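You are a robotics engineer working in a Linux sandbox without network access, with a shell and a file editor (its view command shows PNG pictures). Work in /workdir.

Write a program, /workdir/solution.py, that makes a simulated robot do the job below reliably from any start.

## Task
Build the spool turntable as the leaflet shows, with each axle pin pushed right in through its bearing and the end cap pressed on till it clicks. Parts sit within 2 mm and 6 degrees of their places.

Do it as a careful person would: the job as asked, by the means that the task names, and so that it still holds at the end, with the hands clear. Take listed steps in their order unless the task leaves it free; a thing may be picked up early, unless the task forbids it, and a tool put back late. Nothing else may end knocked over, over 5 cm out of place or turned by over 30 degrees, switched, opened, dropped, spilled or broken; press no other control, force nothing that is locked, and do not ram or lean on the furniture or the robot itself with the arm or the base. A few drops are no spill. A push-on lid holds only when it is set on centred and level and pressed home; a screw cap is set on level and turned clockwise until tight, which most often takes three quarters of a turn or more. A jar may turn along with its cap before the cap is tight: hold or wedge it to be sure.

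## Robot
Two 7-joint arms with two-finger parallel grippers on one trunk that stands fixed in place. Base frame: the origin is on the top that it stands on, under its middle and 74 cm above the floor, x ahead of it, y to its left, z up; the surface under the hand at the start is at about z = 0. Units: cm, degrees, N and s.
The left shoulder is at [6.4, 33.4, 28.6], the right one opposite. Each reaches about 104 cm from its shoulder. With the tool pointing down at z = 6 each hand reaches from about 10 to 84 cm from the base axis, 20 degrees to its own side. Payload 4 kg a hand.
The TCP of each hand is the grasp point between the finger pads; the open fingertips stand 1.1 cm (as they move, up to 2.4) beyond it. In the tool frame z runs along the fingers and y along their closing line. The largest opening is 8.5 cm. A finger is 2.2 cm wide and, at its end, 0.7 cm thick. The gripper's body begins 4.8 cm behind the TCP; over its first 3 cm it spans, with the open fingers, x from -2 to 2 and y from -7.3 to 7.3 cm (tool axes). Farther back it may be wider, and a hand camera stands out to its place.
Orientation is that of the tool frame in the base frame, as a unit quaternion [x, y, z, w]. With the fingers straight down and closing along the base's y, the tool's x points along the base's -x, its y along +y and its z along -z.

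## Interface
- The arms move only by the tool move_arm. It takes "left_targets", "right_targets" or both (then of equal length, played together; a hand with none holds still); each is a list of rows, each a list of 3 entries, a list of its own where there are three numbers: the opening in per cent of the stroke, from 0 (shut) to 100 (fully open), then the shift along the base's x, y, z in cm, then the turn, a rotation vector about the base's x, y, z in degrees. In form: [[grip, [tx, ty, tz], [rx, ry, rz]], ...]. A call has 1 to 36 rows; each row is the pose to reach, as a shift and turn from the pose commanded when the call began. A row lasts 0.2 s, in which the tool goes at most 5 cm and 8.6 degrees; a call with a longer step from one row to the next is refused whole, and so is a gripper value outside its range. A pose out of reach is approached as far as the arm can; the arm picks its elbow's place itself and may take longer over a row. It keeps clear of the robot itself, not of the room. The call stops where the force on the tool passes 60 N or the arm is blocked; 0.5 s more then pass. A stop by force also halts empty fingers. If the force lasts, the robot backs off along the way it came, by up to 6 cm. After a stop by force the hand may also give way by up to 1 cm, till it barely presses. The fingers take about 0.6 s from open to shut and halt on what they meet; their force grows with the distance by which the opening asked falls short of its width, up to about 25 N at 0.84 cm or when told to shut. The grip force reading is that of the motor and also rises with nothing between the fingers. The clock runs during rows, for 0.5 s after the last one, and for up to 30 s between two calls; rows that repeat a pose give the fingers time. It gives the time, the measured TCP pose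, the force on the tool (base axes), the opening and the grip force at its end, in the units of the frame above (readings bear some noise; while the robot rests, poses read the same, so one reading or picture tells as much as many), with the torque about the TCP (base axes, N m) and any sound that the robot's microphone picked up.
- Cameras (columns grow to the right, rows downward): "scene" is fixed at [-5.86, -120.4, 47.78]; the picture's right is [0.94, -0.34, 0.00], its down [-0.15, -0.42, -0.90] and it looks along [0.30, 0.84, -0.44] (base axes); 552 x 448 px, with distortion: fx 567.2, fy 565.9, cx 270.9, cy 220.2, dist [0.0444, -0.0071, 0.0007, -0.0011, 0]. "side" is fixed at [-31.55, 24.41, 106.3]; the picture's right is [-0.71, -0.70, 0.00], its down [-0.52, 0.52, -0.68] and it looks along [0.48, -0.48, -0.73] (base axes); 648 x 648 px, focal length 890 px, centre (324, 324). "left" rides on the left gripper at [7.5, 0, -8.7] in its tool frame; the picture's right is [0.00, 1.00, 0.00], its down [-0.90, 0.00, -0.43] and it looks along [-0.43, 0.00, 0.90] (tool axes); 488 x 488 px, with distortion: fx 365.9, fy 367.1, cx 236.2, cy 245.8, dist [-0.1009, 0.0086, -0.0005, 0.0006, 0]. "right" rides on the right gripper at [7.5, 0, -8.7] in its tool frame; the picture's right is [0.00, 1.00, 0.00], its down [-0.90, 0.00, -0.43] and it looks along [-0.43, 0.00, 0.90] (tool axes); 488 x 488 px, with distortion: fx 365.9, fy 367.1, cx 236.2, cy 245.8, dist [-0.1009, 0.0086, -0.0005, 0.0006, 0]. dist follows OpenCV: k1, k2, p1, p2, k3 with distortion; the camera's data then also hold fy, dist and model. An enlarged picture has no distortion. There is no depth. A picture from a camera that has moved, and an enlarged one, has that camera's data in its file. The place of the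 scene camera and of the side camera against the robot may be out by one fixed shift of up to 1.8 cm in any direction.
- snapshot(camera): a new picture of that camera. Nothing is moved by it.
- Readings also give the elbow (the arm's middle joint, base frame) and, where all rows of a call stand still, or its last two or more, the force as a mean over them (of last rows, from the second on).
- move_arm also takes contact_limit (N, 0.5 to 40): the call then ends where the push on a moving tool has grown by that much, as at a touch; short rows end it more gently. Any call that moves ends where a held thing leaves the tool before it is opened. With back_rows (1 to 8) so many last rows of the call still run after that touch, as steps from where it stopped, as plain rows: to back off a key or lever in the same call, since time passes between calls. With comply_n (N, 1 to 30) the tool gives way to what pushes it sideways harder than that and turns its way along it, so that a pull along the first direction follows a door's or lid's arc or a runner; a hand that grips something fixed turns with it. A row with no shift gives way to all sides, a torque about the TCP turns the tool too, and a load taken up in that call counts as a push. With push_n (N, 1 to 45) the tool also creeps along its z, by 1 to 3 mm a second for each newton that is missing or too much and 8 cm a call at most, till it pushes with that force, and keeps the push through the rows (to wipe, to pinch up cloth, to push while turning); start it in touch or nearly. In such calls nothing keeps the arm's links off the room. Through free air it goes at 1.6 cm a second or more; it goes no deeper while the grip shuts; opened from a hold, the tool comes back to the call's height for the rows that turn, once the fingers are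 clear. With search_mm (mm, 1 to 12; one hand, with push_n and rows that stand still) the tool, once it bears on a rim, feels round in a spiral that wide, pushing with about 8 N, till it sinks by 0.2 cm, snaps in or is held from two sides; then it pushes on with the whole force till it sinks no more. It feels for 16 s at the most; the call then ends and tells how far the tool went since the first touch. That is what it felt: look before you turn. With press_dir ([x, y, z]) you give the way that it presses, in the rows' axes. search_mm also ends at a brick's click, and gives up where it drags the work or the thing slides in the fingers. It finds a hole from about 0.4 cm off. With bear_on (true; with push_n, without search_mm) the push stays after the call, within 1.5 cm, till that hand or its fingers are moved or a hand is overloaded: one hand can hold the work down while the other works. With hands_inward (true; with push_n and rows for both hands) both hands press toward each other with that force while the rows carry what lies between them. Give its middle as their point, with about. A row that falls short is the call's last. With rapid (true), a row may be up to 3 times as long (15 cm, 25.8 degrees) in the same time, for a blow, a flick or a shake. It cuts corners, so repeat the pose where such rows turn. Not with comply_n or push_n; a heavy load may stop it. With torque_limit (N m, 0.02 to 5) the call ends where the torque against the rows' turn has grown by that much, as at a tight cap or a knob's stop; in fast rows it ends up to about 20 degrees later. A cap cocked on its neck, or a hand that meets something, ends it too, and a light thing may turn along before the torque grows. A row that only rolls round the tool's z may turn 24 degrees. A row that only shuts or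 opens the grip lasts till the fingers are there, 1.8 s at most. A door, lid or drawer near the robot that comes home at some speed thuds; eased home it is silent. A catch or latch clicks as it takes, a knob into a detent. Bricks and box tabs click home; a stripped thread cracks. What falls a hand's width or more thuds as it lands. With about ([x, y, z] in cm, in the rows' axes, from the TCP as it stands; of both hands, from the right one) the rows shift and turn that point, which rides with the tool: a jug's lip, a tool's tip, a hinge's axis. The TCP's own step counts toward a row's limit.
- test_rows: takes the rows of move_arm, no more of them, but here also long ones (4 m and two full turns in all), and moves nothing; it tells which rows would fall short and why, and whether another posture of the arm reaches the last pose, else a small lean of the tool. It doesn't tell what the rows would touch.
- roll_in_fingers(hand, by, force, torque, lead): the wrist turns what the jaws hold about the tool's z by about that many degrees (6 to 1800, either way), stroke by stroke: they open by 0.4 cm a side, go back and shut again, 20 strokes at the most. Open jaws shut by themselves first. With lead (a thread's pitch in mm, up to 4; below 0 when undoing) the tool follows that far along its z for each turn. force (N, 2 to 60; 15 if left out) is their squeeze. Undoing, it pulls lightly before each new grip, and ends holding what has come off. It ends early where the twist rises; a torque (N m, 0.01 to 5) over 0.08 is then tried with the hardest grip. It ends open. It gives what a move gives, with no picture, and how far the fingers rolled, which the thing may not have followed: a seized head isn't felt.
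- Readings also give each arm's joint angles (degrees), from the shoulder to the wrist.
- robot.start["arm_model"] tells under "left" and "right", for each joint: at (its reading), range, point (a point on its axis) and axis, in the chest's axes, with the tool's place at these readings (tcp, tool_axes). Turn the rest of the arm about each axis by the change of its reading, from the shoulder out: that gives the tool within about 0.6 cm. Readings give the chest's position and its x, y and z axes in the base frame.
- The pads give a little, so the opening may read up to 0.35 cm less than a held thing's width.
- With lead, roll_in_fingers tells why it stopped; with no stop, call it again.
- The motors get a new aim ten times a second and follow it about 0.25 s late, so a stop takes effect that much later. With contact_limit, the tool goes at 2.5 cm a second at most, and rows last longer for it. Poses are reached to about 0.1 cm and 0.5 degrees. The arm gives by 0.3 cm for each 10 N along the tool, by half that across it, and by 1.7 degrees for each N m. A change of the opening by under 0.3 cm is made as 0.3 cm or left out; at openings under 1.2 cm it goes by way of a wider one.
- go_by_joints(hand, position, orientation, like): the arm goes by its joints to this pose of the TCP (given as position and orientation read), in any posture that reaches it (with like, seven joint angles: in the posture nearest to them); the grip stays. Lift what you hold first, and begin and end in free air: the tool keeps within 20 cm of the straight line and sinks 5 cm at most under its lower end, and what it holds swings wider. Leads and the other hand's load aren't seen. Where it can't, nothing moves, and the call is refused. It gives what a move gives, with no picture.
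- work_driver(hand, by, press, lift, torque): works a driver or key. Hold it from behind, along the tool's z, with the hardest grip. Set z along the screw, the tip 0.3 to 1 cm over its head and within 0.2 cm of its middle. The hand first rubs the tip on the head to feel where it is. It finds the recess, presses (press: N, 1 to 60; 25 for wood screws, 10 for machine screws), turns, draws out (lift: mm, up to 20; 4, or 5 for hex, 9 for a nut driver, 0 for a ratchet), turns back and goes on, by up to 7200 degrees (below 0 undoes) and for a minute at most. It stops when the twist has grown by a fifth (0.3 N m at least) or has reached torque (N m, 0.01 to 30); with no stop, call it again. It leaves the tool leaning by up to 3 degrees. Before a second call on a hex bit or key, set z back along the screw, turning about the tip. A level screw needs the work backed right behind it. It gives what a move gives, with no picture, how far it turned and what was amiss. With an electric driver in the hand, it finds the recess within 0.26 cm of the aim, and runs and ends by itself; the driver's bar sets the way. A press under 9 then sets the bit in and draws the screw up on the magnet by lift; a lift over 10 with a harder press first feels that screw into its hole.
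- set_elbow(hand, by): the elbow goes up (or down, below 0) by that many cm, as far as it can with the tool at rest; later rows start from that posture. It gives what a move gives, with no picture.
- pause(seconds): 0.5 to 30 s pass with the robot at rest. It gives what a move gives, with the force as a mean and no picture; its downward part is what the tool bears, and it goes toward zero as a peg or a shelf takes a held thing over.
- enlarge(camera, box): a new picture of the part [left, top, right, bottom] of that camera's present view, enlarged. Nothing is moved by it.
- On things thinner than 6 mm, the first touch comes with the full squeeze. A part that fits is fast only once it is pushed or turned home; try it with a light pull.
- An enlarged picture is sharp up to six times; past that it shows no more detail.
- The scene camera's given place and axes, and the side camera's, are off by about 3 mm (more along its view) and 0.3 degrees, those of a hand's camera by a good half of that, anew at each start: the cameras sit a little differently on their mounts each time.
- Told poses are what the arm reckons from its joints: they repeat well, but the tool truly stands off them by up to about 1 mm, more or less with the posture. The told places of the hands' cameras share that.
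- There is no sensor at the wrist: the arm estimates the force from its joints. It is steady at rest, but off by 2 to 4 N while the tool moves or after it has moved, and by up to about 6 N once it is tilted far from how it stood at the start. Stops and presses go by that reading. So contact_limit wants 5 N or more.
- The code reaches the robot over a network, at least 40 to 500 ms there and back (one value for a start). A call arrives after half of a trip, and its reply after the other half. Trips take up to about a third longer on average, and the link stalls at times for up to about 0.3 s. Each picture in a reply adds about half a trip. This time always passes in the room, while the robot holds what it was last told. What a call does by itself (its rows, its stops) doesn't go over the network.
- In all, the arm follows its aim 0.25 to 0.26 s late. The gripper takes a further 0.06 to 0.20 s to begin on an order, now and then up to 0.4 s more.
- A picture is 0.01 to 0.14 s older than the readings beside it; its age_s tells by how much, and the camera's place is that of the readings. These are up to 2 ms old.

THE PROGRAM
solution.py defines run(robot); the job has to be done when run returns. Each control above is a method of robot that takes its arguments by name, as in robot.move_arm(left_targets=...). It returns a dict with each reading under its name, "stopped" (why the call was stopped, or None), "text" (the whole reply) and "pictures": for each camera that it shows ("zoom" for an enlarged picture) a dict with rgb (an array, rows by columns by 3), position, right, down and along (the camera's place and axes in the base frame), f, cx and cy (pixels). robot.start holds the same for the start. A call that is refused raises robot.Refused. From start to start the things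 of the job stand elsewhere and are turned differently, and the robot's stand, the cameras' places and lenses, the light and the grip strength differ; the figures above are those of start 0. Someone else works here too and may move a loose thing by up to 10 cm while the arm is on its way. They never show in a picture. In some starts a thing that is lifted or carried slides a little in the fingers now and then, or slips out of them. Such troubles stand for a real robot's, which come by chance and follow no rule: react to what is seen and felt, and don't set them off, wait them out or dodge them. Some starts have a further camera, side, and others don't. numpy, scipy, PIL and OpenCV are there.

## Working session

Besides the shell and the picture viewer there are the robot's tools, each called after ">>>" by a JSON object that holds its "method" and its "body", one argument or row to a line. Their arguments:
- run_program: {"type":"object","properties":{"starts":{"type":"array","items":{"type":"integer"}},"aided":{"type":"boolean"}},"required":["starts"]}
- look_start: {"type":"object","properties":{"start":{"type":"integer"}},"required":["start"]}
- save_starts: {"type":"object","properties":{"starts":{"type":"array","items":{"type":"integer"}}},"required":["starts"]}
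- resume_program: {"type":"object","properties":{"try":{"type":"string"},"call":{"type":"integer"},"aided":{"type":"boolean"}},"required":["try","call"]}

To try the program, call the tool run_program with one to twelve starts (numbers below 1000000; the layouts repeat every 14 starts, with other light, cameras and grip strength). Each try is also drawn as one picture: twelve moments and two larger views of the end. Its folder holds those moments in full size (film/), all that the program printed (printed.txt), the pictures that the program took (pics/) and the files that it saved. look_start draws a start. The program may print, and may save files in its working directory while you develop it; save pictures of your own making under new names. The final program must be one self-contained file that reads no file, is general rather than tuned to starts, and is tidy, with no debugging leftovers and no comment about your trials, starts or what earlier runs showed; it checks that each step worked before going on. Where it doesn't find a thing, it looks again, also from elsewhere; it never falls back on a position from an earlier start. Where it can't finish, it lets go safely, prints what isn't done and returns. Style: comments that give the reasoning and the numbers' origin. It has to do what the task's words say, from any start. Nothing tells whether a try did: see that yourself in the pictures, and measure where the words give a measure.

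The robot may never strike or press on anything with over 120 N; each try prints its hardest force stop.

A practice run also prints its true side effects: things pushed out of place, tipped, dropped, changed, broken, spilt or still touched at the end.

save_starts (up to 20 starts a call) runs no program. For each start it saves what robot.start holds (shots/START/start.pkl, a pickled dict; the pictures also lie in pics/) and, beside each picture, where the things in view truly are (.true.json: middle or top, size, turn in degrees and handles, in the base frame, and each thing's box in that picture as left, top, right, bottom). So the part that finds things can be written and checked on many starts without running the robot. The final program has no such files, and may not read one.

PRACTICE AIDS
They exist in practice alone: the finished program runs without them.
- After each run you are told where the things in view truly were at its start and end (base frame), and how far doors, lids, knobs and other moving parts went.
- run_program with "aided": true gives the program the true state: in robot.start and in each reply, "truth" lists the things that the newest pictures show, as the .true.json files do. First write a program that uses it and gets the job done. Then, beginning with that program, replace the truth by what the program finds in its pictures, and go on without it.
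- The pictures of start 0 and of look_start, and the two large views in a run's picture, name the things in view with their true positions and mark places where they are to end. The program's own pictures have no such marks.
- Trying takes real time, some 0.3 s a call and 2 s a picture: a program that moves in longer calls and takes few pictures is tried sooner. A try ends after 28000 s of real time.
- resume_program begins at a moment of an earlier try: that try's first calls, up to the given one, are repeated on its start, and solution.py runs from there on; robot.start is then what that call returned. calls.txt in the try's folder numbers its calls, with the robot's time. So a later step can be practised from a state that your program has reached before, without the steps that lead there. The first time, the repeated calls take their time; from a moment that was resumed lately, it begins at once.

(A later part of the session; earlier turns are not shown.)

>>> {"method": "run_program", "body": {
  "starts": [42,43,44,45,46,47,48,49,50,51,52,53],
  "aided": true
}}

```text
start 42: the program ran to its end; ended at 868 s after 538 calls; force stops 0; side effects: none; picture: runs/033_start42/film.png
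truly, at the start (base frame, cm): turntable base middle [24.8, -51.1, 3.0], turned -139.0 degrees; ball bearing middle [28.9, -24.8, 1.5], turned 0.0 degrees; axle pin middle [18.9, -33.8, 0.7], turned -141.0 degrees; ball bearing middle [28.9, -28.8, 1.5], turned 0.0 degrees; axle pin middle [19.1, -29.1, 0.7], turned -175.0 degrees; ball bearing middle [28.9, -32.8, 1.5], turned 0.0 degrees; axle pin middle [18.8, -18.4, 0.7], turned -166.0 degrees; ball bearing middle [29.0, -21.4, 1.6], turned -90.0 degrees; platter middle [37.1, -73.6, 1.1], turned 112.0 degrees; end cap middle [10.5, -63.4, 0.8], turned -25.0 degrees; leaflet middle [48.1, -38.3, 13.3], turned -88.0 degrees; leaflet middle [48.9, 17.0, 13.3], turned -90.0 degrees; clamp nut middle [25.3, 15.6, 7.0], turned -90.0 degrees
truly, at the end (base frame, cm): turntable base middle [24.1, -51.4, 3.0], turned 101.0 degrees; ball bearing middle [28.9, -50.4, 1.6], turned 101.0 degrees; axle pin middle [22.2, -56.9, 1.6], turned -4.0 degrees; ball bearing middle [22.5, -56.1, 1.6], turned 161.0 degrees; axle pin middle [29.8, -50.2, 1.6], turned 117.0 degrees; ball bearing middle [20.8, -47.6, 1.6], turned -136.0 degrees; axle pin middle [20.2, -47.0, 1.6], turned 24.0 degrees; ball bearing middle [24.0, -51.4, 3.2], turned -157.0 degrees; platter middle [24.0, -51.3, 3.8], turned -154.0 degrees; end cap middle [24.1, -51.4, 5.8], turned 82.0 degrees
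Trying again: the left hand has no way to the pin.
The turntable is built.
calls 538 t 867.7 pics 140 cpu 58

start 43: the program ran to its end; ended at 682 s after 454 calls; force stops 0; side effects: none; picture: runs/033_start43/film.png
truly, at the start (base frame, cm): turntable base middle [28.0, -30.8, 3.0], turned 118.0 degrees; ball bearing middle [28.9, -9.8, 1.5], turned 0.0 degrees; axle pin middle [17.6, -18.2, 0.7], turned 146.0 degrees; ball bearing middle [28.9, -13.8, 1.5], turned 0.0 degrees; axle pin middle [1.5, -21.8, 0.7], turned 151.0 degrees; ball bearing middle [28.9, -17.8, 1.5], turned 0.0 degrees; axle pin middle [6.9, -13.7, 0.7], turned -153.0 degrees; ball bearing middle [29.0, -6.4, 1.6], turned -90.0 degrees; platter middle [28.9, -49.6, 1.1], turned -12.0 degrees; end cap middle [16.5, -56.6, 0.8], turned 154.0 degrees; leaflet middle [49.5, -36.9, 13.3], turned -90.0 degrees; clogged hot end middle [20.9, 14.9, 1.5], turned -90.0 degrees; clamp nut middle [25.3, 30.6, 7.0], turned -90.0 degrees; leaflet middle [48.9, 32.0, 13.3], turned -90.0 degrees; fan shroud middle [22.8, 32.0, 5.0], turned -90.0 degrees; new hot end middle [20.9, 32.0, 4.4], turned -90.0 degrees
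truly, at the end (base frame, cm): turntable base middle [27.9, -30.9, 3.0], turned 117.0 degrees; ball bearing middle [23.8, -28.2, 1.6], turned 57.0 degrees; axle pin middle [33.2, -28.3, 1.6], turned 133.0 degrees; ball bearing middle [27.7, -35.9, 1.6], turned 175.0 degrees; axle pin middle [23.1, -27.7, 1.6], turned -108.0 degrees; ball bearing middle [32.4, -28.7, 1.6], turned -63.0 degrees; axle pin middle [27.6, -36.7, 1.6], turned 83.0 degrees; ball bearing middle [28.0, -30.9, 3.2], turned 164.0 degrees; platter middle [28.0, -31.0, 3.8], turned 24.0 degrees; end cap middle [27.9, -30.9, 5.8], turned -148.0 degrees; scrap tray middle [23.0, 52.0, 1.3], turned -87.0 degrees; clamp nut middle [25.3, 30.6, 7.0], turned -90.0 degrees; leaflet middle [48.9, 32.0, 13.3], turned -90.0 degrees; fan shroud middle [22.8, 32.0, 5.0], turned -90.0 degrees; new hot end middle [20.9, 32.0, 4.4], turned -90.0 degrees
Trying again: the bearing stuck 3.0 cm short of its place.
Trying again: the bearing stuck 3.0 cm short of its place.
The turntable is built.
calls 454 t 681.6 pics 120 cpu 52

start 44: the program ran to its end; ended at 725 s after 525 calls; force stops 0; side effects: none; picture: runs/033_start44/film.png
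truly, at the start (base frame, cm): turntable base middle [25.7, -22.5, 3.0], turned 112.0 degrees; ball bearing middle [28.9, -4.8, 1.5], turned 0.0 degrees; ball bearing middle [28.9, -8.8, 1.5], turned 0.0 degrees; axle pin middle [1.0, -17.5, 0.7], turned -141.0 degrees; ball bearing middle [28.9, -12.8, 1.5], turned 0.0 degrees; axle pin middle [17.4, -0.4, 0.7], turned 165.0 degrees; ball bearing middle [29.0, -1.4, 1.6], turned -90.0 degrees; platter middle [15.2, -52.8, 1.1], turned -169.0 degrees; end cap middle [12.8, -26.8, 0.8], turned -71.0 degrees; leaflet middle [49.4, -30.3, 13.3], turned -85.0 degrees; clogged hot end middle [20.9, 19.9, 1.5], turned -90.0 degrees
truly, at the end (base frame, cm): turntable base middle [25.8, -22.7, 3.0], turned 112.0 degrees; ball bearing middle [25.1, -27.7, 1.6], turned -7.0 degrees; ball bearing middle [21.9, -19.7, 1.6], turned -128.0 degrees; axle pin middle [31.2, -20.6, 1.6], turned -83.0 degrees; ball bearing middle [30.4, -20.9, 1.6], turned 116.0 degrees; axle pin middle [21.2, -19.1, 1.6], turned 36.0 degrees; ball bearing middle [25.8, -22.7, 3.2], turned 46.0 degrees; platter middle [25.8, -22.8, 3.8], turned -147.0 degrees; end cap middle [25.8, -22.7, 5.8], turned -102.0 degrees; leaflet middle [48.9, 37.0, 13.3], turned -90.0 degrees
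Trying again: the bearing stuck 3.0 cm short of its place.
Trying again: the cap stuck 0.6 cm short of its place.
Trying again: the cap stuck 0.6 cm short of its place.
Trying again: the cap stuck 0.6 cm short of its place.
The turntable is built.
calls 525 t 724.7 pics 138 cpu 57

start 45: the program ran to its end; ended at 686 s after 542 calls; force stops 0; side effects: none; picture: runs/033_start45/film.png
truly, at the start (base frame, cm): turntable base middle [22.1, -37.1, 3.0], turned -15.0 degrees; ball bearing middle [28.9, -9.8, 1.5], turned 0.0 degrees; axle pin middle [22.6, -26.7, 0.7], turned -170.0 degrees; ball bearing middle [28.9, -13.8, 1.5], turned 0.0 degrees; axle pin middle [16.1, -21.9, 0.7], turned -173.0 degrees; ball bearing middle [28.9, -17.8, 1.5], turned 0.0 degrees; axle pin middle [7.8, -14.3, 0.7], turned -137.0 degrees; ball bearing middle [29.0, -6.4, 1.6], turned -90.0 degrees; platter middle [27.2, -57.4, 1.1], turned -48.0 degrees; leaflet middle [51.0, -32.1, 13.3], turned -88.0 degrees
truly, at the end (base frame, cm): turntable base middle [30.2, -37.6, 3.0], turned -16.0 degrees; ball bearing middle [26.7, -34.1, 1.6], turned 44.0 degrees; axle pin middle [35.8, -36.2, 1.6], turned 119.0 degrees; ball bearing middle [28.8, -42.4, 1.6], turned -16.0 degrees; axle pin middle [26.1, -33.5, 1.6], turned -120.0 degrees; ball bearing middle [35.0, -36.4, 1.6], turned -76.0 degrees; axle pin middle [28.6, -43.3, 1.6], turned 0.0 degrees; ball bearing middle [30.2, -37.6, 3.2], turned -89.0 degrees; platter middle [30.1, -37.6, 3.8], turned 26.0 degrees; end cap middle [30.2, -37.6, 5.8], turned -35.0 degrees; leaflet middle [48.9, 32.0, 13.3], turned -90.0 degrees
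Trying again: the bearing stuck 1.8 cm short of its place.
The turntable is built.
calls 542 t 685.5 pics 147 cpu 79

start 46: the program ran to its end; ended at 602 s after 477 calls; force stops 0; side effects: none; picture: runs/033_start46/film.png
truly, at the start (base frame, cm): turntable base middle [19.6, -27.1, 3.0], turned -78.0 degrees; ball bearing middle [28.9, -4.8, 1.5], turned 0.0 degrees; axle pin middle [8.4, -17.3, 0.7], turned -148.0 degrees; ball bearing middle [28.9, -8.8, 1.5], turned 0.0 degrees; axle pin middle [14.0, -8.9, 0.7], turned 156.0 degrees; ball bearing middle [28.9, -12.8, 1.5], turned 0.0 degrees; axle pin middle [23.9, 1.6, 0.7], turned -164.0 degrees; ball bearing middle [29.0, -1.4, 1.6], turned -90.0 degrees; platter middle [21.3, -48.4, 1.1], turned 4.0 degrees; end cap middle [9.4, -42.3, 0.8], turned 134.0 degrees; leaflet middle [48.6, -21.5, 13.3], turned -89.0 degrees; clogged hot end middle [20.9, 19.9, 1.5], turned -90.0 degrees
truly, at the end (base frame, cm): turntable base middle [19.4, -27.3, 3.0], turned -148.0 degrees; ball bearing middle [16.8, -23.1, 1.6], turned 32.0 degrees; axle pin middle [25.3, -27.1, 1.6], turned -104.0 degrees; ball bearing middle [24.4, -27.1, 1.6], turned 93.0 degrees; axle pin middle [16.6, -32.5, 1.6], turned -10.0 degrees; ball bearing middle [17.0, -31.7, 1.6], turned 152.0 degrees; axle pin middle [16.3, -22.3, 1.6], turned -125.0 degrees; ball bearing middle [19.4, -27.3, 3.2], turned -17.0 degrees; platter middle [19.4, -27.3, 3.8], turned 8.0 degrees; end cap middle [19.4, -27.3, 5.8], turned 174.0 degrees; scrap tray middle [23.0, 57.0, 1.3], turned -87.0 degrees; clamp nut middle [25.3, 35.6, 7.0], turned -90.0 degrees; leaflet middle [48.9, 37.0, 13.3], turned -90.0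 degrees; fan shroud middle [22.8, 37.0, 5.0], turned -90.0 degrees; new hot end middle [20.9, 37.0, 4.4], turned -90.0 degrees
Trying again: the bearing stuck 1.8 cm short of its place.
Trying again: the cap stuck 0.7 cm short of its place.
The turntable is built.
calls 477 t 602.3 pics 133 cpu 65

start 47: the program ran to its end; ended at 682 s after 548 calls; force stops 0; side effects: none; picture: runs/033_start47/film.png
truly, at the start (base frame, cm): turntable base middle [11.3, -57.2, 3.0], turned 140.0 degrees; ball bearing middle [28.9, -34.8, 1.5], turned 0.0 degrees; axle pin middle [20.6, -45.2, 0.7], turned 155.0 degrees; ball bearing middle [28.9, -38.8, 1.5], turned 0.0 degrees; axle pin middle [25.1, -51.8, 0.7], turned 179.0 degrees; ball bearing middle [28.9, -42.8, 1.5], turned 0.0 degrees; axle pin middle [15.4, -37.4, 0.7], turned -157.0 degrees; ball bearing middle [29.0, -31.4, 1.6], turned -90.0 degrees; platter middle [29.2, -64.9, 1.1], turned 82.0 degrees; end cap middle [13.4, -74.0, 0.8], turned -156.0 degrees; leaflet middle [48.9, 7.0, 13.3], turned -90.0 degrees; leaflet middle [50.5, -60.2, 13.3], turned -87.0 degrees; clamp nut middle [25.3, 5.6, 7.0], turned -90.0 degrees; fan shroud middle [22.8, 7.0, 5.0], turned -90.0 degrees; new hot end middle [20.9, 7.0, 4.4], turned -90.0 degrees; clogged hot end middle [20.9, -10.1, 1.5], turned -90.0 degrees
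truly, at the end (base frame, cm): turntable base middle [11.5, -60.4, 3.0], turned -71.0 degrees; ball bearing middle [12.5, -55.5, 1.6], turned 169.0 degrees; axle pin middle [15.9, -64.3, 1.6], turned -149.0 degrees; ball bearing middle [15.2, -63.7, 1.6], turned -131.0 degrees; axle pin middle [12.6, -54.7, 1.6], turned -177.0 degrees; ball bearing middle [6.8, -62.0, 1.6], turned -71.0 degrees; axle pin middle [6.0, -62.3, 1.6], turned -70.0 degrees; ball bearing middle [11.5, -60.4, 3.2], turned -155.0 degrees; platter middle [11.4, -60.5, 3.8], turned -178.0 degrees; end cap middle [11.5, -60.4, 5.8], turned 162.0 degrees
Trying again: the right arm stopped: stopped in row 13 (right hand): the held thing left the tool; the commanded pose is now the measured one.
The turntable is built.
calls 548 t 682.5 pics 147 cpu 87

start 48: the program ran to its end; ended at 730 s after 485 calls; force stops 0; side effects: none; picture: runs/033_start48/film.png
truly, at the start (base frame, cm): turntable base middle [22.7, -26.1, 3.0], turned 170.0 degrees; ball bearing middle [23.9, 0.2, 1.5], turned 0.0 degrees; axle pin middle [11.5, -22.9, 0.7], turned -154.0 degrees; ball bearing middle [23.9, -3.8, 1.5], turned 0.0 degrees; axle pin middle [14.9, -2.2, 0.7], turned -157.0 degrees; ball bearing middle [23.9, -7.8, 1.5], turned 0.0 degrees; axle pin middle [6.1, 6.1, 0.7], turned -158.0 degrees; ball bearing middle [24.0, 3.6, 1.6], turned -90.0 degrees; platter middle [23.3, -46.2, 1.1], turned 106.0 degrees; end cap middle [-0.9, -23.7, 0.8], turned 13.0 degrees; leaflet middle [44.7, -24.3, 13.3], turned -86.0 degrees
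truly, at the end (base frame, cm): turntable base middle [22.8, -26.0, 3.0], turned 125.0 degrees; ball bearing middle [23.3, -31.1, 1.6], turned -175.0 degrees; axle pin middle [23.4, -31.9, 1.6], turned 171.0 degrees; ball bearing middle [18.3, -24.0, 1.6], turned -115.0 degrees; axle pin middle [27.6, -22.6, 1.6], turned 140.0 degrees; ball bearing middle [26.9, -23.2, 1.6], turned 126.0 degrees; axle pin middle [17.5, -23.6, 1.6], turned -99.0 degrees; ball bearing middle [22.8, -26.0, 3.2], turned -128.0 degrees; platter middle [22.9, -26.0, 3.8], turned 133.0 degrees; end cap middle [22.8, -26.0, 5.8], turned -119.0 degrees; leaflet middle [43.9, 42.0, 13.3], turned -90.0 degrees
The turntable is built.
calls 485 t 729.4 pics 130 cpu 62

start 49: the program ran to its end; ended at 763 s after 464 calls; force stops 0; side effects: none; picture: runs/033_start49/film.png
truly, at the start (base frame, cm): turntable base middle [27.8, -32.8, 3.0], turned 109.0 degrees; ball bearing middle [28.9, -4.8, 1.5], turned 0.0 degrees; axle pin middle [8.2, -13.7, 0.7], turned 146.0 degrees; ball bearing middle [28.9, -8.8, 1.5], turned 0.0 degrees; axle pin middle [1.2, -14.9, 0.7], turned 180.0 degrees; ball bearing middle [28.9, -12.8, 1.5], turned 0.0 degrees; axle pin middle [11.2, -7.8, 0.7], turned 161.0 degrees; ball bearing middle [29.0, -1.4, 1.6], turned -90.0 degrees; platter middle [17.7, -52.0, 1.1], turned -180.0 degrees; end cap middle [11.3, -24.0, 0.8], turned -166.0 degrees; leaflet middle [50.6, -17.3, 13.3], turned -91.0 degrees
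truly, at the end (base frame, cm): turntable base middle [27.8, -32.6, 3.0], turned 108.0 degrees; ball bearing middle [24.1, -29.2, 1.6], turned -132.0 degrees; axle pin middle [23.5, -28.6, 1.6], turned 33.0 degrees; ball bearing middle [32.6, -31.0, 1.6], turned -72.0 degrees; axle pin middle [26.6, -38.3, 1.6], turned 3.0 degrees; ball bearing middle [26.8, -37.5, 1.6], turned -12.0 degrees; axle pin middle [33.4, -30.7, 1.6], turned 123.0 degrees; ball bearing middle [27.8, -32.6, 3.2], turned -34.0 degrees; platter middle [27.8, -32.5, 3.8], turned -117.0 degrees; end cap middle [27.8, -32.6, 5.8], turned -149.0 degrees; leaflet middle [48.9, 37.0, 13.3], turned -90.0 degrees
Trying again: the bearing stuck 0.4 cm short of its place.
Trying again: the pin is not where it was.
The turntable is built.
calls 464 t 762.4 pics 123 cpu 57

start 50: the program ran to its end; ended at 678 s after 565 calls; force stops 0; side effects: none; picture: runs/033_start50/film.png
truly, at the start (base frame, cm): turntable base middle [25.0, -21.3, 3.0], turned 7.0 degrees; ball bearing middle [28.9, 0.2, 1.5], turned 0.0 degrees; axle pin middle [20.7, -10.4, 0.7], turned -164.0 degrees; ball bearing middle [28.9, -3.8, 1.5], turned 0.0 degrees; axle pin middle [6.0, -11.1, 0.7], turned 165.0 degrees; ball bearing middle [28.9, -7.8, 1.5], turned 0.0 degrees; axle pin middle [17.1, -3.8, 0.7], turned 166.0 degrees; ball bearing middle [29.0, 3.6, 1.6], turned -90.0 degrees; platter middle [26.8, -42.8, 1.1], turned 174.0 degrees; end cap middle [16.3, -45.7, 0.8], turned 170.0 degrees; leaflet middle [49.4, -17.5, 13.3], turned -96.0 degrees; clogged hot end middle [20.9, 24.9, 1.5], turned -90.0 degrees
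truly, at the end (base frame, cm): turntable base middle [25.5, -21.2, 3.0], turned 7.0 degrees; ball bearing middle [26.2, -26.2, 1.6], turned 7.0 degrees; axle pin middle [20.1, -19.0, 1.6], turned -97.0 degrees; ball bearing middle [21.0, -19.3, 1.6], turned -113.0 degrees; axle pin middle [26.3, -27.0, 1.6], turned -174.0 degrees; ball bearing middle [29.5, -18.2, 1.6], turned -53.0 degrees; axle pin middle [30.2, -17.7, 1.6], turned 143.0 degrees; ball bearing middle [25.5, -21.2, 3.2], turned 29.0 degrees; platter middle [25.6, -21.3, 3.8], turned -126.0 degrees; end cap middle [25.5, -21.2, 5.8], turned -121.0 degrees; clamp nut middle [25.3, 40.6, 7.0], turned -90.0 degrees; scrap tray middle [23.0, 62.0, 1.3], turned -87.0 degrees; leaflet middle [48.9, 42.0, 13.3], turned -90.0 degrees; fan shroud middle [22.8, 42.0, 5.0], turned -90.0 degrees; new hot end middle [20.9, 42.0, 4.4], turned -90.0 degrees
Trying again: the left arm stopped: stopped in row 16 (left hand): the held thing left the tool; the commanded pose is now the measured one.
Trying again: the left arm stopped: stopped in row 11 (left hand): the held thing left the tool; the commanded pose is now the measured one.
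Trying again: the cap stuck 0.8 cm short of its place.
Trying again: the cap stuck 0.6 cm short of its place.
Trying again: the cap stuck 0.6 cm short of its place.
The turntable is built.
calls 565 t 677.8 pics 150 cpu 62

start 51: the program ran to its end; ended at 675 s after 499 calls; force stops 0; side effects: none; picture: runs/033_start51/film.png
truly, at the start (base frame, cm): turntable base middle [28.4, -39.8, 3.0], turned 145.0 degrees; ball bearing middle [28.9, -14.8, 1.5], turned 0.0 degrees; axle pin middle [15.8, -32.4, 0.7], turned 156.0 degrees; ball bearing middle [28.9, -18.8, 1.5], turned 0.0 degrees; axle pin middle [19.0, -24.9, 0.7], turned -170.0 degrees; ball bearing middle [28.9, -22.8, 1.5], turned 0.0 degrees; axle pin middle [13.0, -12.7, 0.7], turned -165.0 degrees; ball bearing middle [29.0, -11.4, 1.6], turned -90.0 degrees; platter middle [6.1, -62.6, 1.1], turned 17.0 degrees; end cap middle [15.1, -45.2, 0.8], turned 122.0 degrees; leaflet middle [50.1, -35.3, 13.3], turned -93.0 degrees; clogged hot end middle [20.9, 9.9, 1.5], turned -90.0 degrees; leaflet middle [48.9, 27.0, 13.3], turned -90.0 degrees
truly, at the end (base frame, cm): turntable base middle [27.3, -40.8, 3.0], turned -68.0 degrees; ball bearing middle [28.0, -35.9, 1.6], turned -10.0 degrees; axle pin middle [32.0, -44.4, 1.6], turned 74.0 degrees; ball bearing middle [31.3, -43.8, 1.6], turned -129.0 degrees; axle pin middle [28.1, -35.0, 1.6], turned -12.0 degrees; ball bearing middle [22.7, -42.7, 1.6], turned 112.0 degrees; axle pin middle [21.9, -43.0, 1.6], turned 97.0 degrees; ball bearing middle [27.3, -40.8, 3.2], turned -135.0 degrees; platter middle [27.3, -40.8, 3.8], turned 88.0 degrees; end cap middle [27.3, -40.8, 5.8], turned 106.0 degrees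; leaflet middle [48.9, 27.0, 13.3], turned -90.0 degrees
The turntable is built.
calls 499 t 674.7 pics 134 cpu 66

start 52: the program ran to its end; ended at 744 s after 521 calls; force stops 0; side effects: none; picture: runs/033_start52/film.png
truly, at the start (base frame, cm): turntable base middle [22.6, -44.0, 3.0], turned 3.0 degrees; ball bearing middle [28.9, -14.8, 1.5], turned 0.0 degrees; axle pin middle [23.4, -23.9, 0.7], turned -175.0 degrees; ball bearing middle [28.9, -18.8, 1.5], turned 0.0 degrees; axle pin middle [9.0, -21.2, 0.7], turned 152.0 degrees; ball bearing middle [28.9, -22.8, 1.5], turned 0.0 degrees; axle pin middle [3.6, -14.8, 0.7], turned -163.0 degrees; ball bearing middle [29.0, -11.4, 1.6], turned -90.0 degrees; platter middle [28.4, -62.0, 1.1], turned -24.0 degrees; end cap middle [4.3, -55.3, 0.8], turned -172.0 degrees; leaflet middle [50.1, -35.7, 13.3], turned -86.0 degrees; leaflet middle [48.9, 27.0, 13.3], turned -90.0 degrees
truly, at the end (base frame, cm): turntable base middle [28.2, -38.5, 3.0], turned -23.0 degrees; ball bearing middle [33.1, -37.9, 1.6], turned 98.0 degrees; axle pin middle [24.6, -33.9, 1.6], turned -126.0 degrees; ball bearing middle [26.2, -43.1, 1.6], turned 157.0 degrees; axle pin middle [34.0, -37.7, 1.6], turned -98.0 degrees; ball bearing middle [25.1, -34.6, 1.6], turned -143.0 degrees; axle pin middle [25.9, -43.9, 1.6], turned 142.0 degrees; ball bearing middle [28.2, -38.5, 3.2], turned -114.0 degrees; platter middle [28.2, -38.5, 3.8], turned 64.0 degrees; end cap middle [28.2, -38.5, 5.8], turned -96.0 degrees; scrap tray middle [23.0, 47.0, 1.3], turned -87.0 degrees; clamp nut middle [25.3, 25.6, 7.0], turned -90.0 degrees; leaflet middle [48.9, 27.0, 13.3], turned -90.0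 degrees; fan shroud middle [22.8, 27.0, 5.0], turned -90.0 degrees
The turntable is built.
calls 521 t 744.2 pics 141 cpu 74

start 53: the program ran to its end; ended at 985 s after 642 calls; force stops 0; side effects: none; picture: runs/033_start53/film.png
truly, at the start (base frame, cm): turntable base middle [21.6, -29.7, 3.0], turned 56.0 degrees; ball bearing middle [28.9, -4.8, 1.5], turned 0.0 degrees; axle pin middle [12.2, -13.6, 0.7], turned 154.0 degrees; ball bearing middle [28.9, -8.8, 1.5], turned 0.0 degrees; axle pin middle [22.1, -17.9, 0.7], turned 163.0 degrees; ball bearing middle [28.9, -12.8, 1.5], turned 0.0 degrees; axle pin middle [22.5, -11.4, 0.7], turned -140.0 degrees; ball bearing middle [29.0, -1.4, 1.6], turned -90.0 degrees; platter middle [14.6, -53.2, 1.1], turned -21.0 degrees; end cap middle [-0.3, -21.5, 0.8], turned -46.0 degrees; leaflet middle [46.9, -25.2, 13.3], turned -90.0 degrees
truly, at the end (base frame, cm): turntable base middle [21.6, -26.0, 3.0], turned 126.0 degrees; ball bearing middle [25.6, -23.1, 1.6], turned -53.0 degrees; axle pin middle [22.2, -31.8, 1.6], turned 47.0 degrees; ball bearing middle [22.2, -31.0, 1.6], turned 6.0 degrees; axle pin middle [16.2, -23.7, 1.6], turned -99.0 degrees; ball bearing middle [17.0, -24.0, 1.6], turned -113.0 degrees; axle pin middle [26.3, -22.5, 1.6], turned -69.0 degrees; ball bearing middle [21.6, -26.0, 3.2], turned 158.0 degrees; platter middle [21.6, -26.0, 3.8], turned 48.0 degrees; end cap middle [21.6, -26.0, 5.9], turned -92.0 degrees; leaflet middle [46.9, -25.2, 13.3], turned -90.0 degrees
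Trying again: the pin is not where it was.
Trying again: the bearing stuck 3.0 cm short of its place.
Trying again: the cap stuck 0.7 cm short of its place.
Trying again: the cap stuck 0.7 cm short of its place.
Trying again: the cap stuck 0.8 cm short of its place.
Trying again: the cap stuck 0.6 cm short of its place.
Trying again: the cap stuck 0.7 cm short of its place.
Trying again: the cap stuck 0.7 cm short of its place.
Trying again: the cap stuck 0.7 cm short of its place.
Trying again: the left arm stopped: stopped in row 17 (left hand): the held thing left the tool; the commanded pose is now the measured one.
dev guard
calls 643 t 984.9 pics 174 cpu 78
```

```bash
cd /workdir; cat src/8_job.py
```

```text
# ----------------------------------------------------------------------------------------------
# The job.
# ----------------------------------------------------------------------------------------------

# Costs are in the units of awkwardness: a hand that leans 30 degrees costs 1.
EASY = 2.0           # a transfer that costs more is worth an extra step that makes it easier
EXTRA_STEP = 1.0


class Job(Scene):
    """The steps of the job, and the choice of the next one."""

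    def __init__(self, robot):
        super().__init__(robot)
        self.steps = leaflet_steps(self.base)

    def empty(self, seats):
        return [seat for seat in seats if all(part.seat is not seat for part in self.room.parts)]

    def next_seats(self):
        return next(filter(None, map(self.empty, self.steps)), [])

    # ---- Picking up

    def pick(self, plan):
        """Take a part. It is measured from above, and again just before the fingers close, in case it was moved."""
        arm, part = plan.arm, plan.part
        width = held_width(part.kind, plan.grasp)

        def grasp():
            return part.pose @ inverse(plan.grasp)

        def measure(reach):
            # A hand that takes a bearing by its faces sees it edge on, and goes by the last look at it.
            if not (part.kind == 'bearing' and is_lengthwise(plan.grasp)):
                self.locate(arm, part, reach)

        arm.grip = 100 * (width + SPARE) / OPEN
        if not self.travel(arm, backed_off(grasp()), grasp()):
            raise Setback(f'the {arm.name} hand has no way to the {part.kind}')
        try:
            measure(0.8)
            arm.go(backed_off(grasp(), 3.0))
            if arm.feel(grasp(), 0.5):
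                raise Setback(f'the fingers met something on their way to the {part.kind}')
            measure(0.3)
            if norm(place_of(grasp()) - place_of(arm.tool)) > 0.1:
                arm.go(grasp())
            arm.open_to(0)
            if abs(arm.width - width) > 0.3:          # the pads give about that much
                part.found = False
                raise Setback(f'the fingers closed to {arm.width} cm on the {part.kind}')
        except Setback:
            arm.shunned.append(grasp())
            raise
        arm.load, arm.grasp = part, inverse(arm.tool) @ part.pose
        arm.taken_from, arm.mishaps = part.pose, 0
        if part is not self.base:
            arm.go(shifted(arm.tool, 2.0 * Z), 0.7)
            self.measure_load(arm)

    # ---- Putting in place

    def hover(self, arm, part, seat, grasp):
        """Bring the hand over a seat. Returns the way the part is to lie there, in the seat's frame."""
        for _, frame in islice(clear_placings(self.room, arm, part, seat, grasp), 5):
            tool = frame @ inverse(grasp)
            entry = shifted(tool, seat.way_out)
            if self.travel(arm, shifted(entry, max(travel_height(arm) - entry[2, 3], 1.2) * Z), entry, tool):
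                return inverse(seat.pose) @ frame
        return None

    def place(self, arm, seat):
        """Put the load in a seat. Returns False if, as it is held, it cannot be brought there."""
        part = arm.load
        # The platter hides the base, which is therefore measured before the platter is taken.
        on_sight = seat.holder and part is not self.platter
        spin = self.hover(arm, part, seat, arm.grasp)
        if spin is not None and on_sight and not self.locate_base(arm):
            spin = self.hover(arm, part, seat, arm.grasp)
        if spin is None:
            return False
        held, planned = arm.grasp, seat.pose @ spin @ inverse(arm.grasp)

        def tool(out):
            """The hand's pose with the part that share of its way out from the seat."""
            # A part that has rolled in the fingers is not rolled back.
            across = 0 if is_lengthwise(held) else 1
            rolled = azimuth(held[across]) - azimuth(arm.grasp[across])
            result = seat.pose @ spin @ pose(rotation=turn(Z, rolled)) @ inverse(arm.grasp)
            # Past about 12 degrees from the pose that was planned, the hand might touch something.
            if norm(rotation_vector(result[:3, :3] @ planned[:3, :3].T)) > 12:
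                raise Setback(f'the {part.kind} has swivelled in the fingers')
            return shifted(result, out * seat.way_out)

        self.measure_load(arm)
        arm.go(shifted(tool(1), min(3.0, arm.tool[2, 3] - tool(1)[2, 3]) * Z))
        if arm.feel(tool(1), 0.5):
            raise Setback(f'the {part.kind} met something above its place')
        # Line up just outside the seat. After a correction of over 3 mm, measure again.
        for _ in range(3):
            self.measure_load(arm)
            if on_sight:
                self.locate(arm, self.base, 0.3)
            error = norm(place_of(tool(1)) - place_of(arm.tool))
            arm.settle(tool(1))
            if error < 0.3:
                break
        if part.kind == 'pin' and seat.holder:
            # The base gives way to a pin that rubs, so the hand goes 2 mm further. The rest is pushed in later.
            rise = self.find_hole(arm, seat, tool)
            short, allowed = arm.feel(shifted(tool(-0.1), rise * Z)), 0.9
        else:
            # A bearing that binds 8 mm or more down the post slides on by itself when it is let go.
            short, allowed = arm.feel(tool(0)), 2.35 if seat in self.steps[2] else 0.35
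        if short > allowed:
            arm.go(tool(1), 0.5)
            raise Setback(f'the {part.kind} stuck {short:.1f} cm short of its place')
        if seat.holder:
            part.set_seat(seat)
        else:
            part.pose = seat.pose
        self.let_go(arm)
        return True

    def find_hole(self, arm, seat, tool):
        """A pin that is 1 mm off its hole pushes the light base along, unfelt. So go 5 mm in and look, at
        heights just under 1 mm apart, as the camera is least sure of heights. Returns the one that works."""
        for rise in (-0.03, -0.12, 0.07, -0.21, 0.16):
            arm.settle(shifted(tool(1), rise * Z))
            if not (arm.feel(shifted(tool(0.6), rise * Z)) or self.base_gave_way(arm, -0.5 * unit(seat.way_out))):
                return rise
        arm.go(tool(1), 0.5)
        raise Setback('the pin missed its hole')

    def put_down(self, arm, neatly=True):
        """Lay the load on the table, in whatever way the hand can. How it lies is seen afresh afterwards."""
        part = arm.load
        places = list(islice(spare_places(self.room, self.arms, part, place_of(arm.tool)), 12))
        for place in places if neatly and arm.mishaps < 4 else []:
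            seats = [Seat(part.kind, 'a spare place', frame, Z) for frame in resting_poses(part.kind, place)]
            if self.place(arm, self.handiest(arm, seats)):
                break
        if arm.load:
            # Failing that, lower it as it is till it touches.
            for place in places[:4]:
                if self.travel(arm, pose([*place, travel_height(arm)], arm.tool[:3, :3])):
                    break
            arm.feel(shifted(arm.tool, -arm.tool[2, 3] * Z))
            self.let_go(arm)
        part.found = False

    def handiest(self, arm, seats):
        return min(seats, key=lambda seat: placing_cost(self.room, arm, arm.load, seat, arm.grasp))

    def move_base(self, plan):
        """Carry the base by its post, slowly enough for the loose bearings and pins to stay in it."""
        arm = plan.arm
        self.pick(plan)
        path = carrying(self.base.pose, plan.seat.pose, 0.8, 5.0) @ inverse(arm.grasp)
        try:
            arm.follow([shifted(arm.tool, BASE_LIFT / 2 * Z), path[0], *path, path[-1]])
        finally:
            # Whatever happened on the way, the base goes down where it is.
            lift = self.base.pose[2, 3]
            arm.command(straight(arm.tool, shifted(arm.tool, -lift * Z), 0.2))
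            self.doubt_all()
            self.let_go(arm)
        self.locate(arm, self.base, 0.8)

    def let_go(self, arm):
        """Open a little and back off, slowly till the fingers are past the part."""
        arm.load = None
        arm.open_to(arm.width + LET_GO)
        arm.follow(straight(arm.tool, backed_off(arm.tool, 1.5), 0.5)
                   + straight(backed_off(arm.tool, 1.5), backed_off(arm.tool), 1.5))

    # ---- Pressing

    def push_pin_home(self, pin):
        """Pinch the pin's head and the fork's inner wall together: the base is too light to push against."""
        seat = pin.seat
        span = PIN_HEAD + PIN_SHANK + misfit(pin, seat)[0]
        middle = apply(seat.pose, (PIN_SHANK - span / 2) * Z)
        # The fingertips reach 5 mm below the pin's axis, and open 4 mm wider on each side.
        tips = pose((0.5 - fingertip(span)) * Z)
        tools = [pose(middle, tool_rotation(azimuth(seat.way_out) + side, pitch)) @ tips
                 for side in (-90, 90) for pitch in range(-30, 31, 10)]
        for arm, tool in islice(easiest(self.room, self.arms, tools, span + 0.8), 5):
            arm.grip = 100 * (span + 0.8) / OPEN
            if not self.travel(arm, backed_off(tool), tool):
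                continue
            before = self.base.pose
            self.locate(arm, self.base, 0.8)
            if arm.feel(self.base.pose @ inverse(before) @ tool, 0.5):
                raise Setback('the fingers met something on their way to a pin')
            arm.open_to(PIN_HEAD + PIN_SHANK - 0.5)
            # With the pin home the jaws span its length.
            width, pin.checked = arm.width, False
            pin.pressed = abs(width - PIN_HEAD - PIN_SHANK) < 0.1
            self.let_go(arm)
            if not pin.pressed:
                raise Setback(f'the fingers closed to {width} cm over a pin and its fork')
            return
        # With no room for the fingers, a pin will do that is seen to be well within the task's 2 mm.
        pin.pressed = misfit(pin, seat)[0] < 0.12
        if not pin.pressed:
            raise Setback('no hand can get at a pin to push it home')

    def press_cap(self):
        """Press with the shut fingers, tilted so that one edge of their tips bears on the cap's middle."""
        def tool(yaw, pitch):
            top = apply(self.cap.pose, CAP_HEIGHT / 2 * Z)
            return pose(top, tool_rotation(yaw, pitch)) @ pose([-np.sign(pitch), 0, -fingertip(0)])

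        tools = [shifted(tool(yaw, sign * pitch), 0.6 * Z)
                 for yaw in range(0, 360, 15) for pitch in range(8, 49, 8) for sign in (-1, 1)]
        for arm, above in islice(easiest(self.room, self.arms, tools, 0.0, [self.cap]), 5):
            yaw, pitch, _ = tool_angles(above)
            arm.grip = 40.0          # shut fingers would hide the middle of the platter
            if not self.travel(arm, backed_off(above), above):
                continue
            self.locate(arm, self.base, 0.8)
            arm.open_to(0)
            arm.go(shifted(tool(yaw, pitch), 0.6 * Z))
            arm.settle(shifted(tool(yaw, pitch), 0.6 * Z))
            arm.wait(0.5)
            free = arm.force[2]
            # The arm gives 0.3 mm for each newton, so a step adds under 7 N. No push fit takes over
            # 45 N: a cap that bears more in silence has already clicked as it was set on.
            for _ in range(16):
                reply = arm.command(straight(arm.tool, shifted(arm.tool, -0.2 * Z), 0.1))
                self.cap.pressed = 'snap' in reply['text'] or 'click' in reply['text'] or arm.force[2] - free > 47
                if self.cap.pressed or reply['stopped'] or arm.tool[2, 3] < tool(yaw, pitch)[2, 3] - 0.6:
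                    break
            self.cap.checked = False
            arm.command(straight(arm.tool, shifted(arm.tool, 3 * Z), 0.5))
            arm.grip = 40.0
            arm.go(backed_off(above))
            if not self.cap.pressed:
                raise Setback('the cap did not click')
            return
        raise Setback('no hand can get at the cap to press it')

    def shove(self, part):
        """Push a part out of a cramped spot with the shut fingers. Returns False if there is no way."""
        centre, points = place_of(part.pose), apply(part.pose, PART_POINTS[part.kind])
        # A pin that stands on its head is pushed high up, so that it lies down.
        height = points[:, 2].min() + (2.4 if part.kind == 'pin' and part.pose[2, 2] > 0.9 else 0.2)
        leans = [(0, 0)] + [sign * np.array(lean) for lean in ((20, 0), (40, 0), (0, 35)) for sign in (-1, 1)]
        hands = [pose(rotation=tool_rotation(yaw, *lean)) @ pose(-fingertip(0) * Z)
                 for yaw in range(0, 360, 30) for lean in leans]
        hands = [shifted(hand, (height - apply(hand, hand_points(0.0))[:, 2].min()) * Z) for hand in hands]
        # 4 cm make room for a finger. Push toward open table, and away from the base.
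        clearance = self.room.clearance([part])
        ends = sorted((centre + 4 * heading(angle) for angle in range(0, 360, 20)),
                      key=lambda end: -clearance[cell_of(end)] - level_distance(end, place_of(self.base.pose)) / 2)
        # The fingers start behind the part. They catch it off centre only if they must, as it then veers off.
        for asides, end in product(([0], [-1, 1]), ends):
            push = end - centre
            swept = np.vstack([points + share * push + 0.2 * Z for share in (0.25, 0.5, 0.75, 1)])
            if not self.room.is_free(swept, np.zeros(len(swept)), [part]):
                continue
            way = unit(push)
            starts = [centre * [1, 1, 0] + (((points - centre) @ way).min() - gap) * way + aside * np.cross(Z, way)
                      for gap in (1.4, 2.4) for aside in asides]
            tools = [shifted(hand, start) for start in starts for hand in hands]
            for arm, tool in islice(easiest(self.room, self.arms, tools, 0.0), 8):
                path = straight(tool, shifted(tool, push + way), 1.0)
                arm.grip = 0.0
                if self.room.is_clear(path, 0.0, 0.05, [part]) and self.travel(arm, backed_off(tool), tool, path[-1]):
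                    part.found = False
                    if not arm.feel(tool, 0.5):
                        arm.feel(path[-1], 0.5)
                    arm.go(backed_off(arm.tool))
                    return True
        return False

    # ---- Deciding

    def loose(self, kind):
        return [part for part in self.room.parts if part.kind == kind and not part.seat]

    def direct_plan(self, parts, seats):
        """The easiest transfer in the best matching of these parts and seats. A pair that no hand can
        manage counts as 20, more than any that one can."""
        plans = {(part, seat): plan_transfer(self.room, self.arms, part, seat)
                 for part in parts for seat in seats}
        matching = min(([plans[pair] for pair in zip(order, seats)] for order in permutations(parts, len(seats))),
                       key=lambda chosen: sum(plan.cost if plan else 20 for plan in chosen))
        return cheapest(matching)

    def base_plan(self, seats):
        """A move of the base after which these seats are easier to get at, or None."""
        start, kind = self.base.pose, seats[0].kind
        model = Part(kind, seats[0].pose)
        holds = [inverse(tool) @ model.pose for _, _, tool in grasps(model) if lean_of(tool) < 1][:2]

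        def hardships(frame):
            """For each seat, its cost for a part taken straight from above, with the base at that pose."""
            self.base.pose = frame
            costs = [min([5.0] + [placing_cost(self.room, arm, model, seat, hold)
                                  for arm in self.arms for hold in holds]) for seat in seats]
            self.base.pose = start
            return costs

        now = hardships(start)
        if min(now) < EASY:
            return None
        carried = [self.base] + [part for part in self.room.parts if part.seat]
        vacant = self.room.clearance(carried) > FORK_OUTSIDE + PIN_HEAD
        shifts = [0 * Z] + [distance * heading(angle) for distance in (4, 8) for angle in range(0, 360, 45)
                            if vacant[cell_of(place_of(start) + distance * heading(angle))]]
        # Small moves come first: a shift of 4 cm, or a turn of 120 degrees, costs 1.
        moves = [(norm(shift) / 4 + abs(angle) / 120, pose(place_of(start) + shift, turn(Z, angle) @ start[:3, :3]))
                 for shift in shifts for angle in (0, 25, -25, 45, -45, 70, -70, 95, -95, 120, -120, 150, -150)]
        best, least = None, sum(now) - EXTRA_STEP
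        for effort, frame in sorted(moves, key=lambda move: move[0]):
            cost = effort + sum(hardships(frame)) if effort < least else np.inf
            plan = cost < least and plan_base_move(self.room, self.arms, self.base, frame)
            if plan and cost + plan.cost / 2 < least:
                best, least = plan, cost + plan.cost / 2
        return best

    def stagings(self, part):
        """Transfers to places on the table, in each way that the part can lie there."""
        for place in islice(spare_places(self.room, self.arms, part, place_of(self.base.pose)), 5):
            frames = resting_poses(part.kind, place)
            for frame in frames[:12:3] if part.kind == 'pin' else frames:
                plan = plan_transfer(self.room, self.arms, part, Seat(part.kind, 'a spare place', frame, Z))
                if plan:
                    yield plan

    def staging_plan(self, parts, seats, least):
        """A transfer to a spare place from which a part goes to a seat for less than that in all, or None."""
        best = None
        for first in chain(*map(self.stagings, parts)):
            if first.cost + EXTRA_STEP < least:
                start, first.part.pose = first.part.pose, first.seat.pose
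                second = cheapest(plan_transfer(self.room, self.arms, first.part, seat) for seat in seats)
                first.part.pose = start
                if second and first.cost + EXTRA_STEP + second.cost < least:
                    best, least = first, first.cost + EXTRA_STEP + second.cost
            if least < EXTRA_STEP + EASY:
                break
        return best

    def choose(self, seats):
        """Fit a part straight away if that is easy. Else first turn the base, or lay the part elsewhere."""
        parts = self.loose(seats[0].kind)
        direct = self.direct_plan(parts, seats)
        if direct and direct.cost < EASY:
            return direct
        post_is_free = self.empty(self.steps[2])
        return ((post_is_free and self.base_plan(seats))
                or self.staging_plan(parts, seats, direct.cost if direct else np.inf) or direct)

    def clearing_plan(self, part, seats):
        """For a part that has fallen onto the base, and would be in the way there."""
        direct = cheapest(plan_transfer(self.room, self.arms, part, seat) for seat in seats
                          if seat.kind == part.kind and part is not self.platter)
        if direct and direct.cost < EXTRA_STEP + EASY:
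            return direct
        return cheapest(islice(self.stagings(part), 12)) or direct

    def dislodge(self, part):
        """Lay a part at the handiest spare place. If it is there already or cannot be taken, shove it."""
        part.dislodged += 1
        plan = next(self.stagings(part), None)
        if plan and level_distance(place_of(plan.seat.pose), place_of(part.pose)) > 3:
            self.transfer(plan)
            return True
        return part is not self.platter and self.shove(part)

    def carry_out(self, plan, parts, aim):
        """With no plan, make do with less room; failing that, move one of these parts and plan again."""
        if not plan and not self.cramped:
            self.cramped = True
            self.chart([])
        elif not plan:
            if not any(part.dislodged < 5 and self.dislodge(part) for part in parts):
                raise Failure(f'no hand can {aim}')
        elif plan.part is self.base:
            self.move_base(plan)
        else:
            self.transfer(plan)

    def transfer(self, plan):
        """Take a part to a seat, or lay it down again if the grasp turns out not to allow that."""
        if plan.part is self.platter and plan.seat.holder:
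            # The base is measured from the posture in which the platter will be set on.
            plan.arm.grip = 100.0
            self.hover(plan.arm, plan.part, plan.seat, plan.grasp)
            self.locate_base(plan.arm)
        self.pick(plan)
        if not self.place(plan.arm, plan.seat):
            self.put_down(plan.arm)

    def advance(self):
        """Do the next thing that the leaflet asks. Returns False when nothing is left."""
        if not self.overview:
            self.survey()
        for part in self.room.parts:
            if not part.found:
                self.search(part, [seat for seat in self.next_seats() if seat.kind == part.kind and self.base.found])
        seats = self.next_seats()
        for arm in self.arms:
            if arm.load:
                # A platter is laid down after any mishap, since the base has to be measured anew.
                wanted = seats and seats[0].kind == arm.load.kind and arm.load is not self.platter
                if not (wanted and arm.mishaps < 3 and self.place(arm, self.handiest(arm, seats))):
                    self.put_down(arm)
                return True
        for part in self.room.parts:
            if not part.seat and part is not self.base and self.is_over_base(part.pose, RADII[part.kind] - 0.3):
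                self.carry_out(self.clearing_plan(part, seats), [part], f'take the {part.kind} off the base')
                return True
        for part in self.room.parts:
            if part.seat and not part.checked and not (self.platter.seat and part.kind in ('bearing', 'pin')):
                self.inspect(part)
            if part.seat and part.kind == 'pin' and (not part.pressed or misfit(part, part.seat)[0] > 0.2):
                self.push_pin_home(part)
                return True
        if seats:
            self.carry_out(self.choose(seats), self.loose(seats[0].kind), f'fit {seats[0].name}')
        elif not self.cap.pressed:
            self.press_cap()
        else:
            return False
        return True

    def recover(self):
        """Get the hands out of whatever they were doing, and note what they have lost."""
        for arm in self.arms:
            arm.wait(0.5)
            arm.mishaps += 1
            if arm.has_dropped():
                part, arm.load = arm.load, None
                part.found = False
                if level_distance(place_of(part.pose), place_of(arm.taken_from)) < 1:
                    part.pose = arm.taken_from
                if part is self.platter:
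                    self.doubt_all()
            if arm.tool[2, 3] < travel_height(arm) - 1:
                if not arm.load and arm.grip == 0:
                    arm.open_to(arm.width + SPARE)
                away = shifted(arm.tool, 3 * Z) if arm.load else backed_off(arm.tool, 3)
                arm.command(straight(arm.tool, away, 0.7))

    def work(self):
        """A job without mishaps takes about 20 steps."""
        for _ in range(70):
            try:
                if not self.advance():
                    return
            except Setback as setback:
                print(f'Trying again: {setback}.')
                self.recover()
        raise Failure('too much went wrong')

    def stand_down(self):
        """Lay down whatever is still held, and take the hands away."""
        for arm, neatly in product(self.arms, (True, False)):
            with suppress(Setback):
                if arm.load:
                    self.put_down(arm, neatly)
        for arm in self.arms:
            with suppress(Setback):
                self.park(arm)

    def undone(self):
        empty = [seat for seats in self.steps for seat in self.empty(seats)]
        proud = [part.seat for part in (*self.pins, self.cap) if part.seat and not part.pressed]
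        return [f'fit {seat.name}' for seat in empty] + [f'push home {seat.name}' for seat in proud]


def run(robot):
    job = Job(robot)
    try:
        job.work()
        print('The turntable is built.')
    except (Failure, Setback) as reason:
        print(f'Giving up, as {reason}. Still to do: {", ".join(job.undone())}.')
    job.stand_down()
```

```bash
cd /workdir; grep -n "stuck" runs/033_start*/log.txt | cut -c1-140
```

```text
runs/033_start43/log.txt:273: 331  498.8 !! place the bearing stuck 3.0 cm short of its place
runs/033_start43/log.txt:286: 346  523.6 !! place the bearing stuck 3.0 cm short of its place
runs/033_start44/log.txt:271: 327  464.4 !! place the bearing stuck 3.0 cm short of its place
runs/033_start44/log.txt:341: 411  588.3 !! place the cap stuck 0.6 cm short of its place
runs/033_start44/log.txt:353: 425  602.0 !! place the cap stuck 0.6 cm short of its place
runs/033_start44/log.txt:367: 441  617.3 !! place the cap stuck 0.6 cm short of its place
runs/033_start45/log.txt:71: 100  141.1 !! place the bearing stuck 1.8 cm short of its place
runs/033_start46/log.txt:70:  97  138.6 !! place the bearing stuck 1.8 cm short of its place
runs/033_start46/log.txt:369: 434  555.2 !! place the cap stuck 0.7 cm short of its place
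runs/033_start49/log.txt:122: 159  276.7 !! place the bearing stuck 0.4 cm short of its place
runs/033_start50/log.txt:370: 450  548.3 !! place the cap stuck 0.8 cm short of its place
runs/033_start50/log.txt:384: 466  561.7 !! place the cap stuck 0.6 cm short of its place
runs/033_start50/log.txt:398: 482  574.9 !! place the cap stuck 0.6 cm short of its place
runs/033_start53/log.txt:319: 381  598.7 !! place the bearing stuck 3.0 cm short of its place
runs/033_start53/log.txt:390: 466  744.5 !! place the cap stuck 0.7 cm short of its place
runs/033_start53/log.txt:403: 481  761.7 !! place the cap stuck 0.7 cm short of its place
runs/033_start53/log.txt:416: 496  778.3 !! place the cap stuck 0.8 cm short of its place
runs/033_start53/log.txt:464: 554  862.5 !! place the cap stuck 0.6 cm short of its place
runs/033_start53/log.txt:479: 571  885.7 !! place the cap stuck 0.7 cm short of its place
runs/033_start53/log.txt:492: 586  902.5 !! place the cap stuck 0.7 cm short of its place
runs/033_start53/log.txt:535: 638  977.6 !! place the cap stuck 0.7 cm short of its place
```

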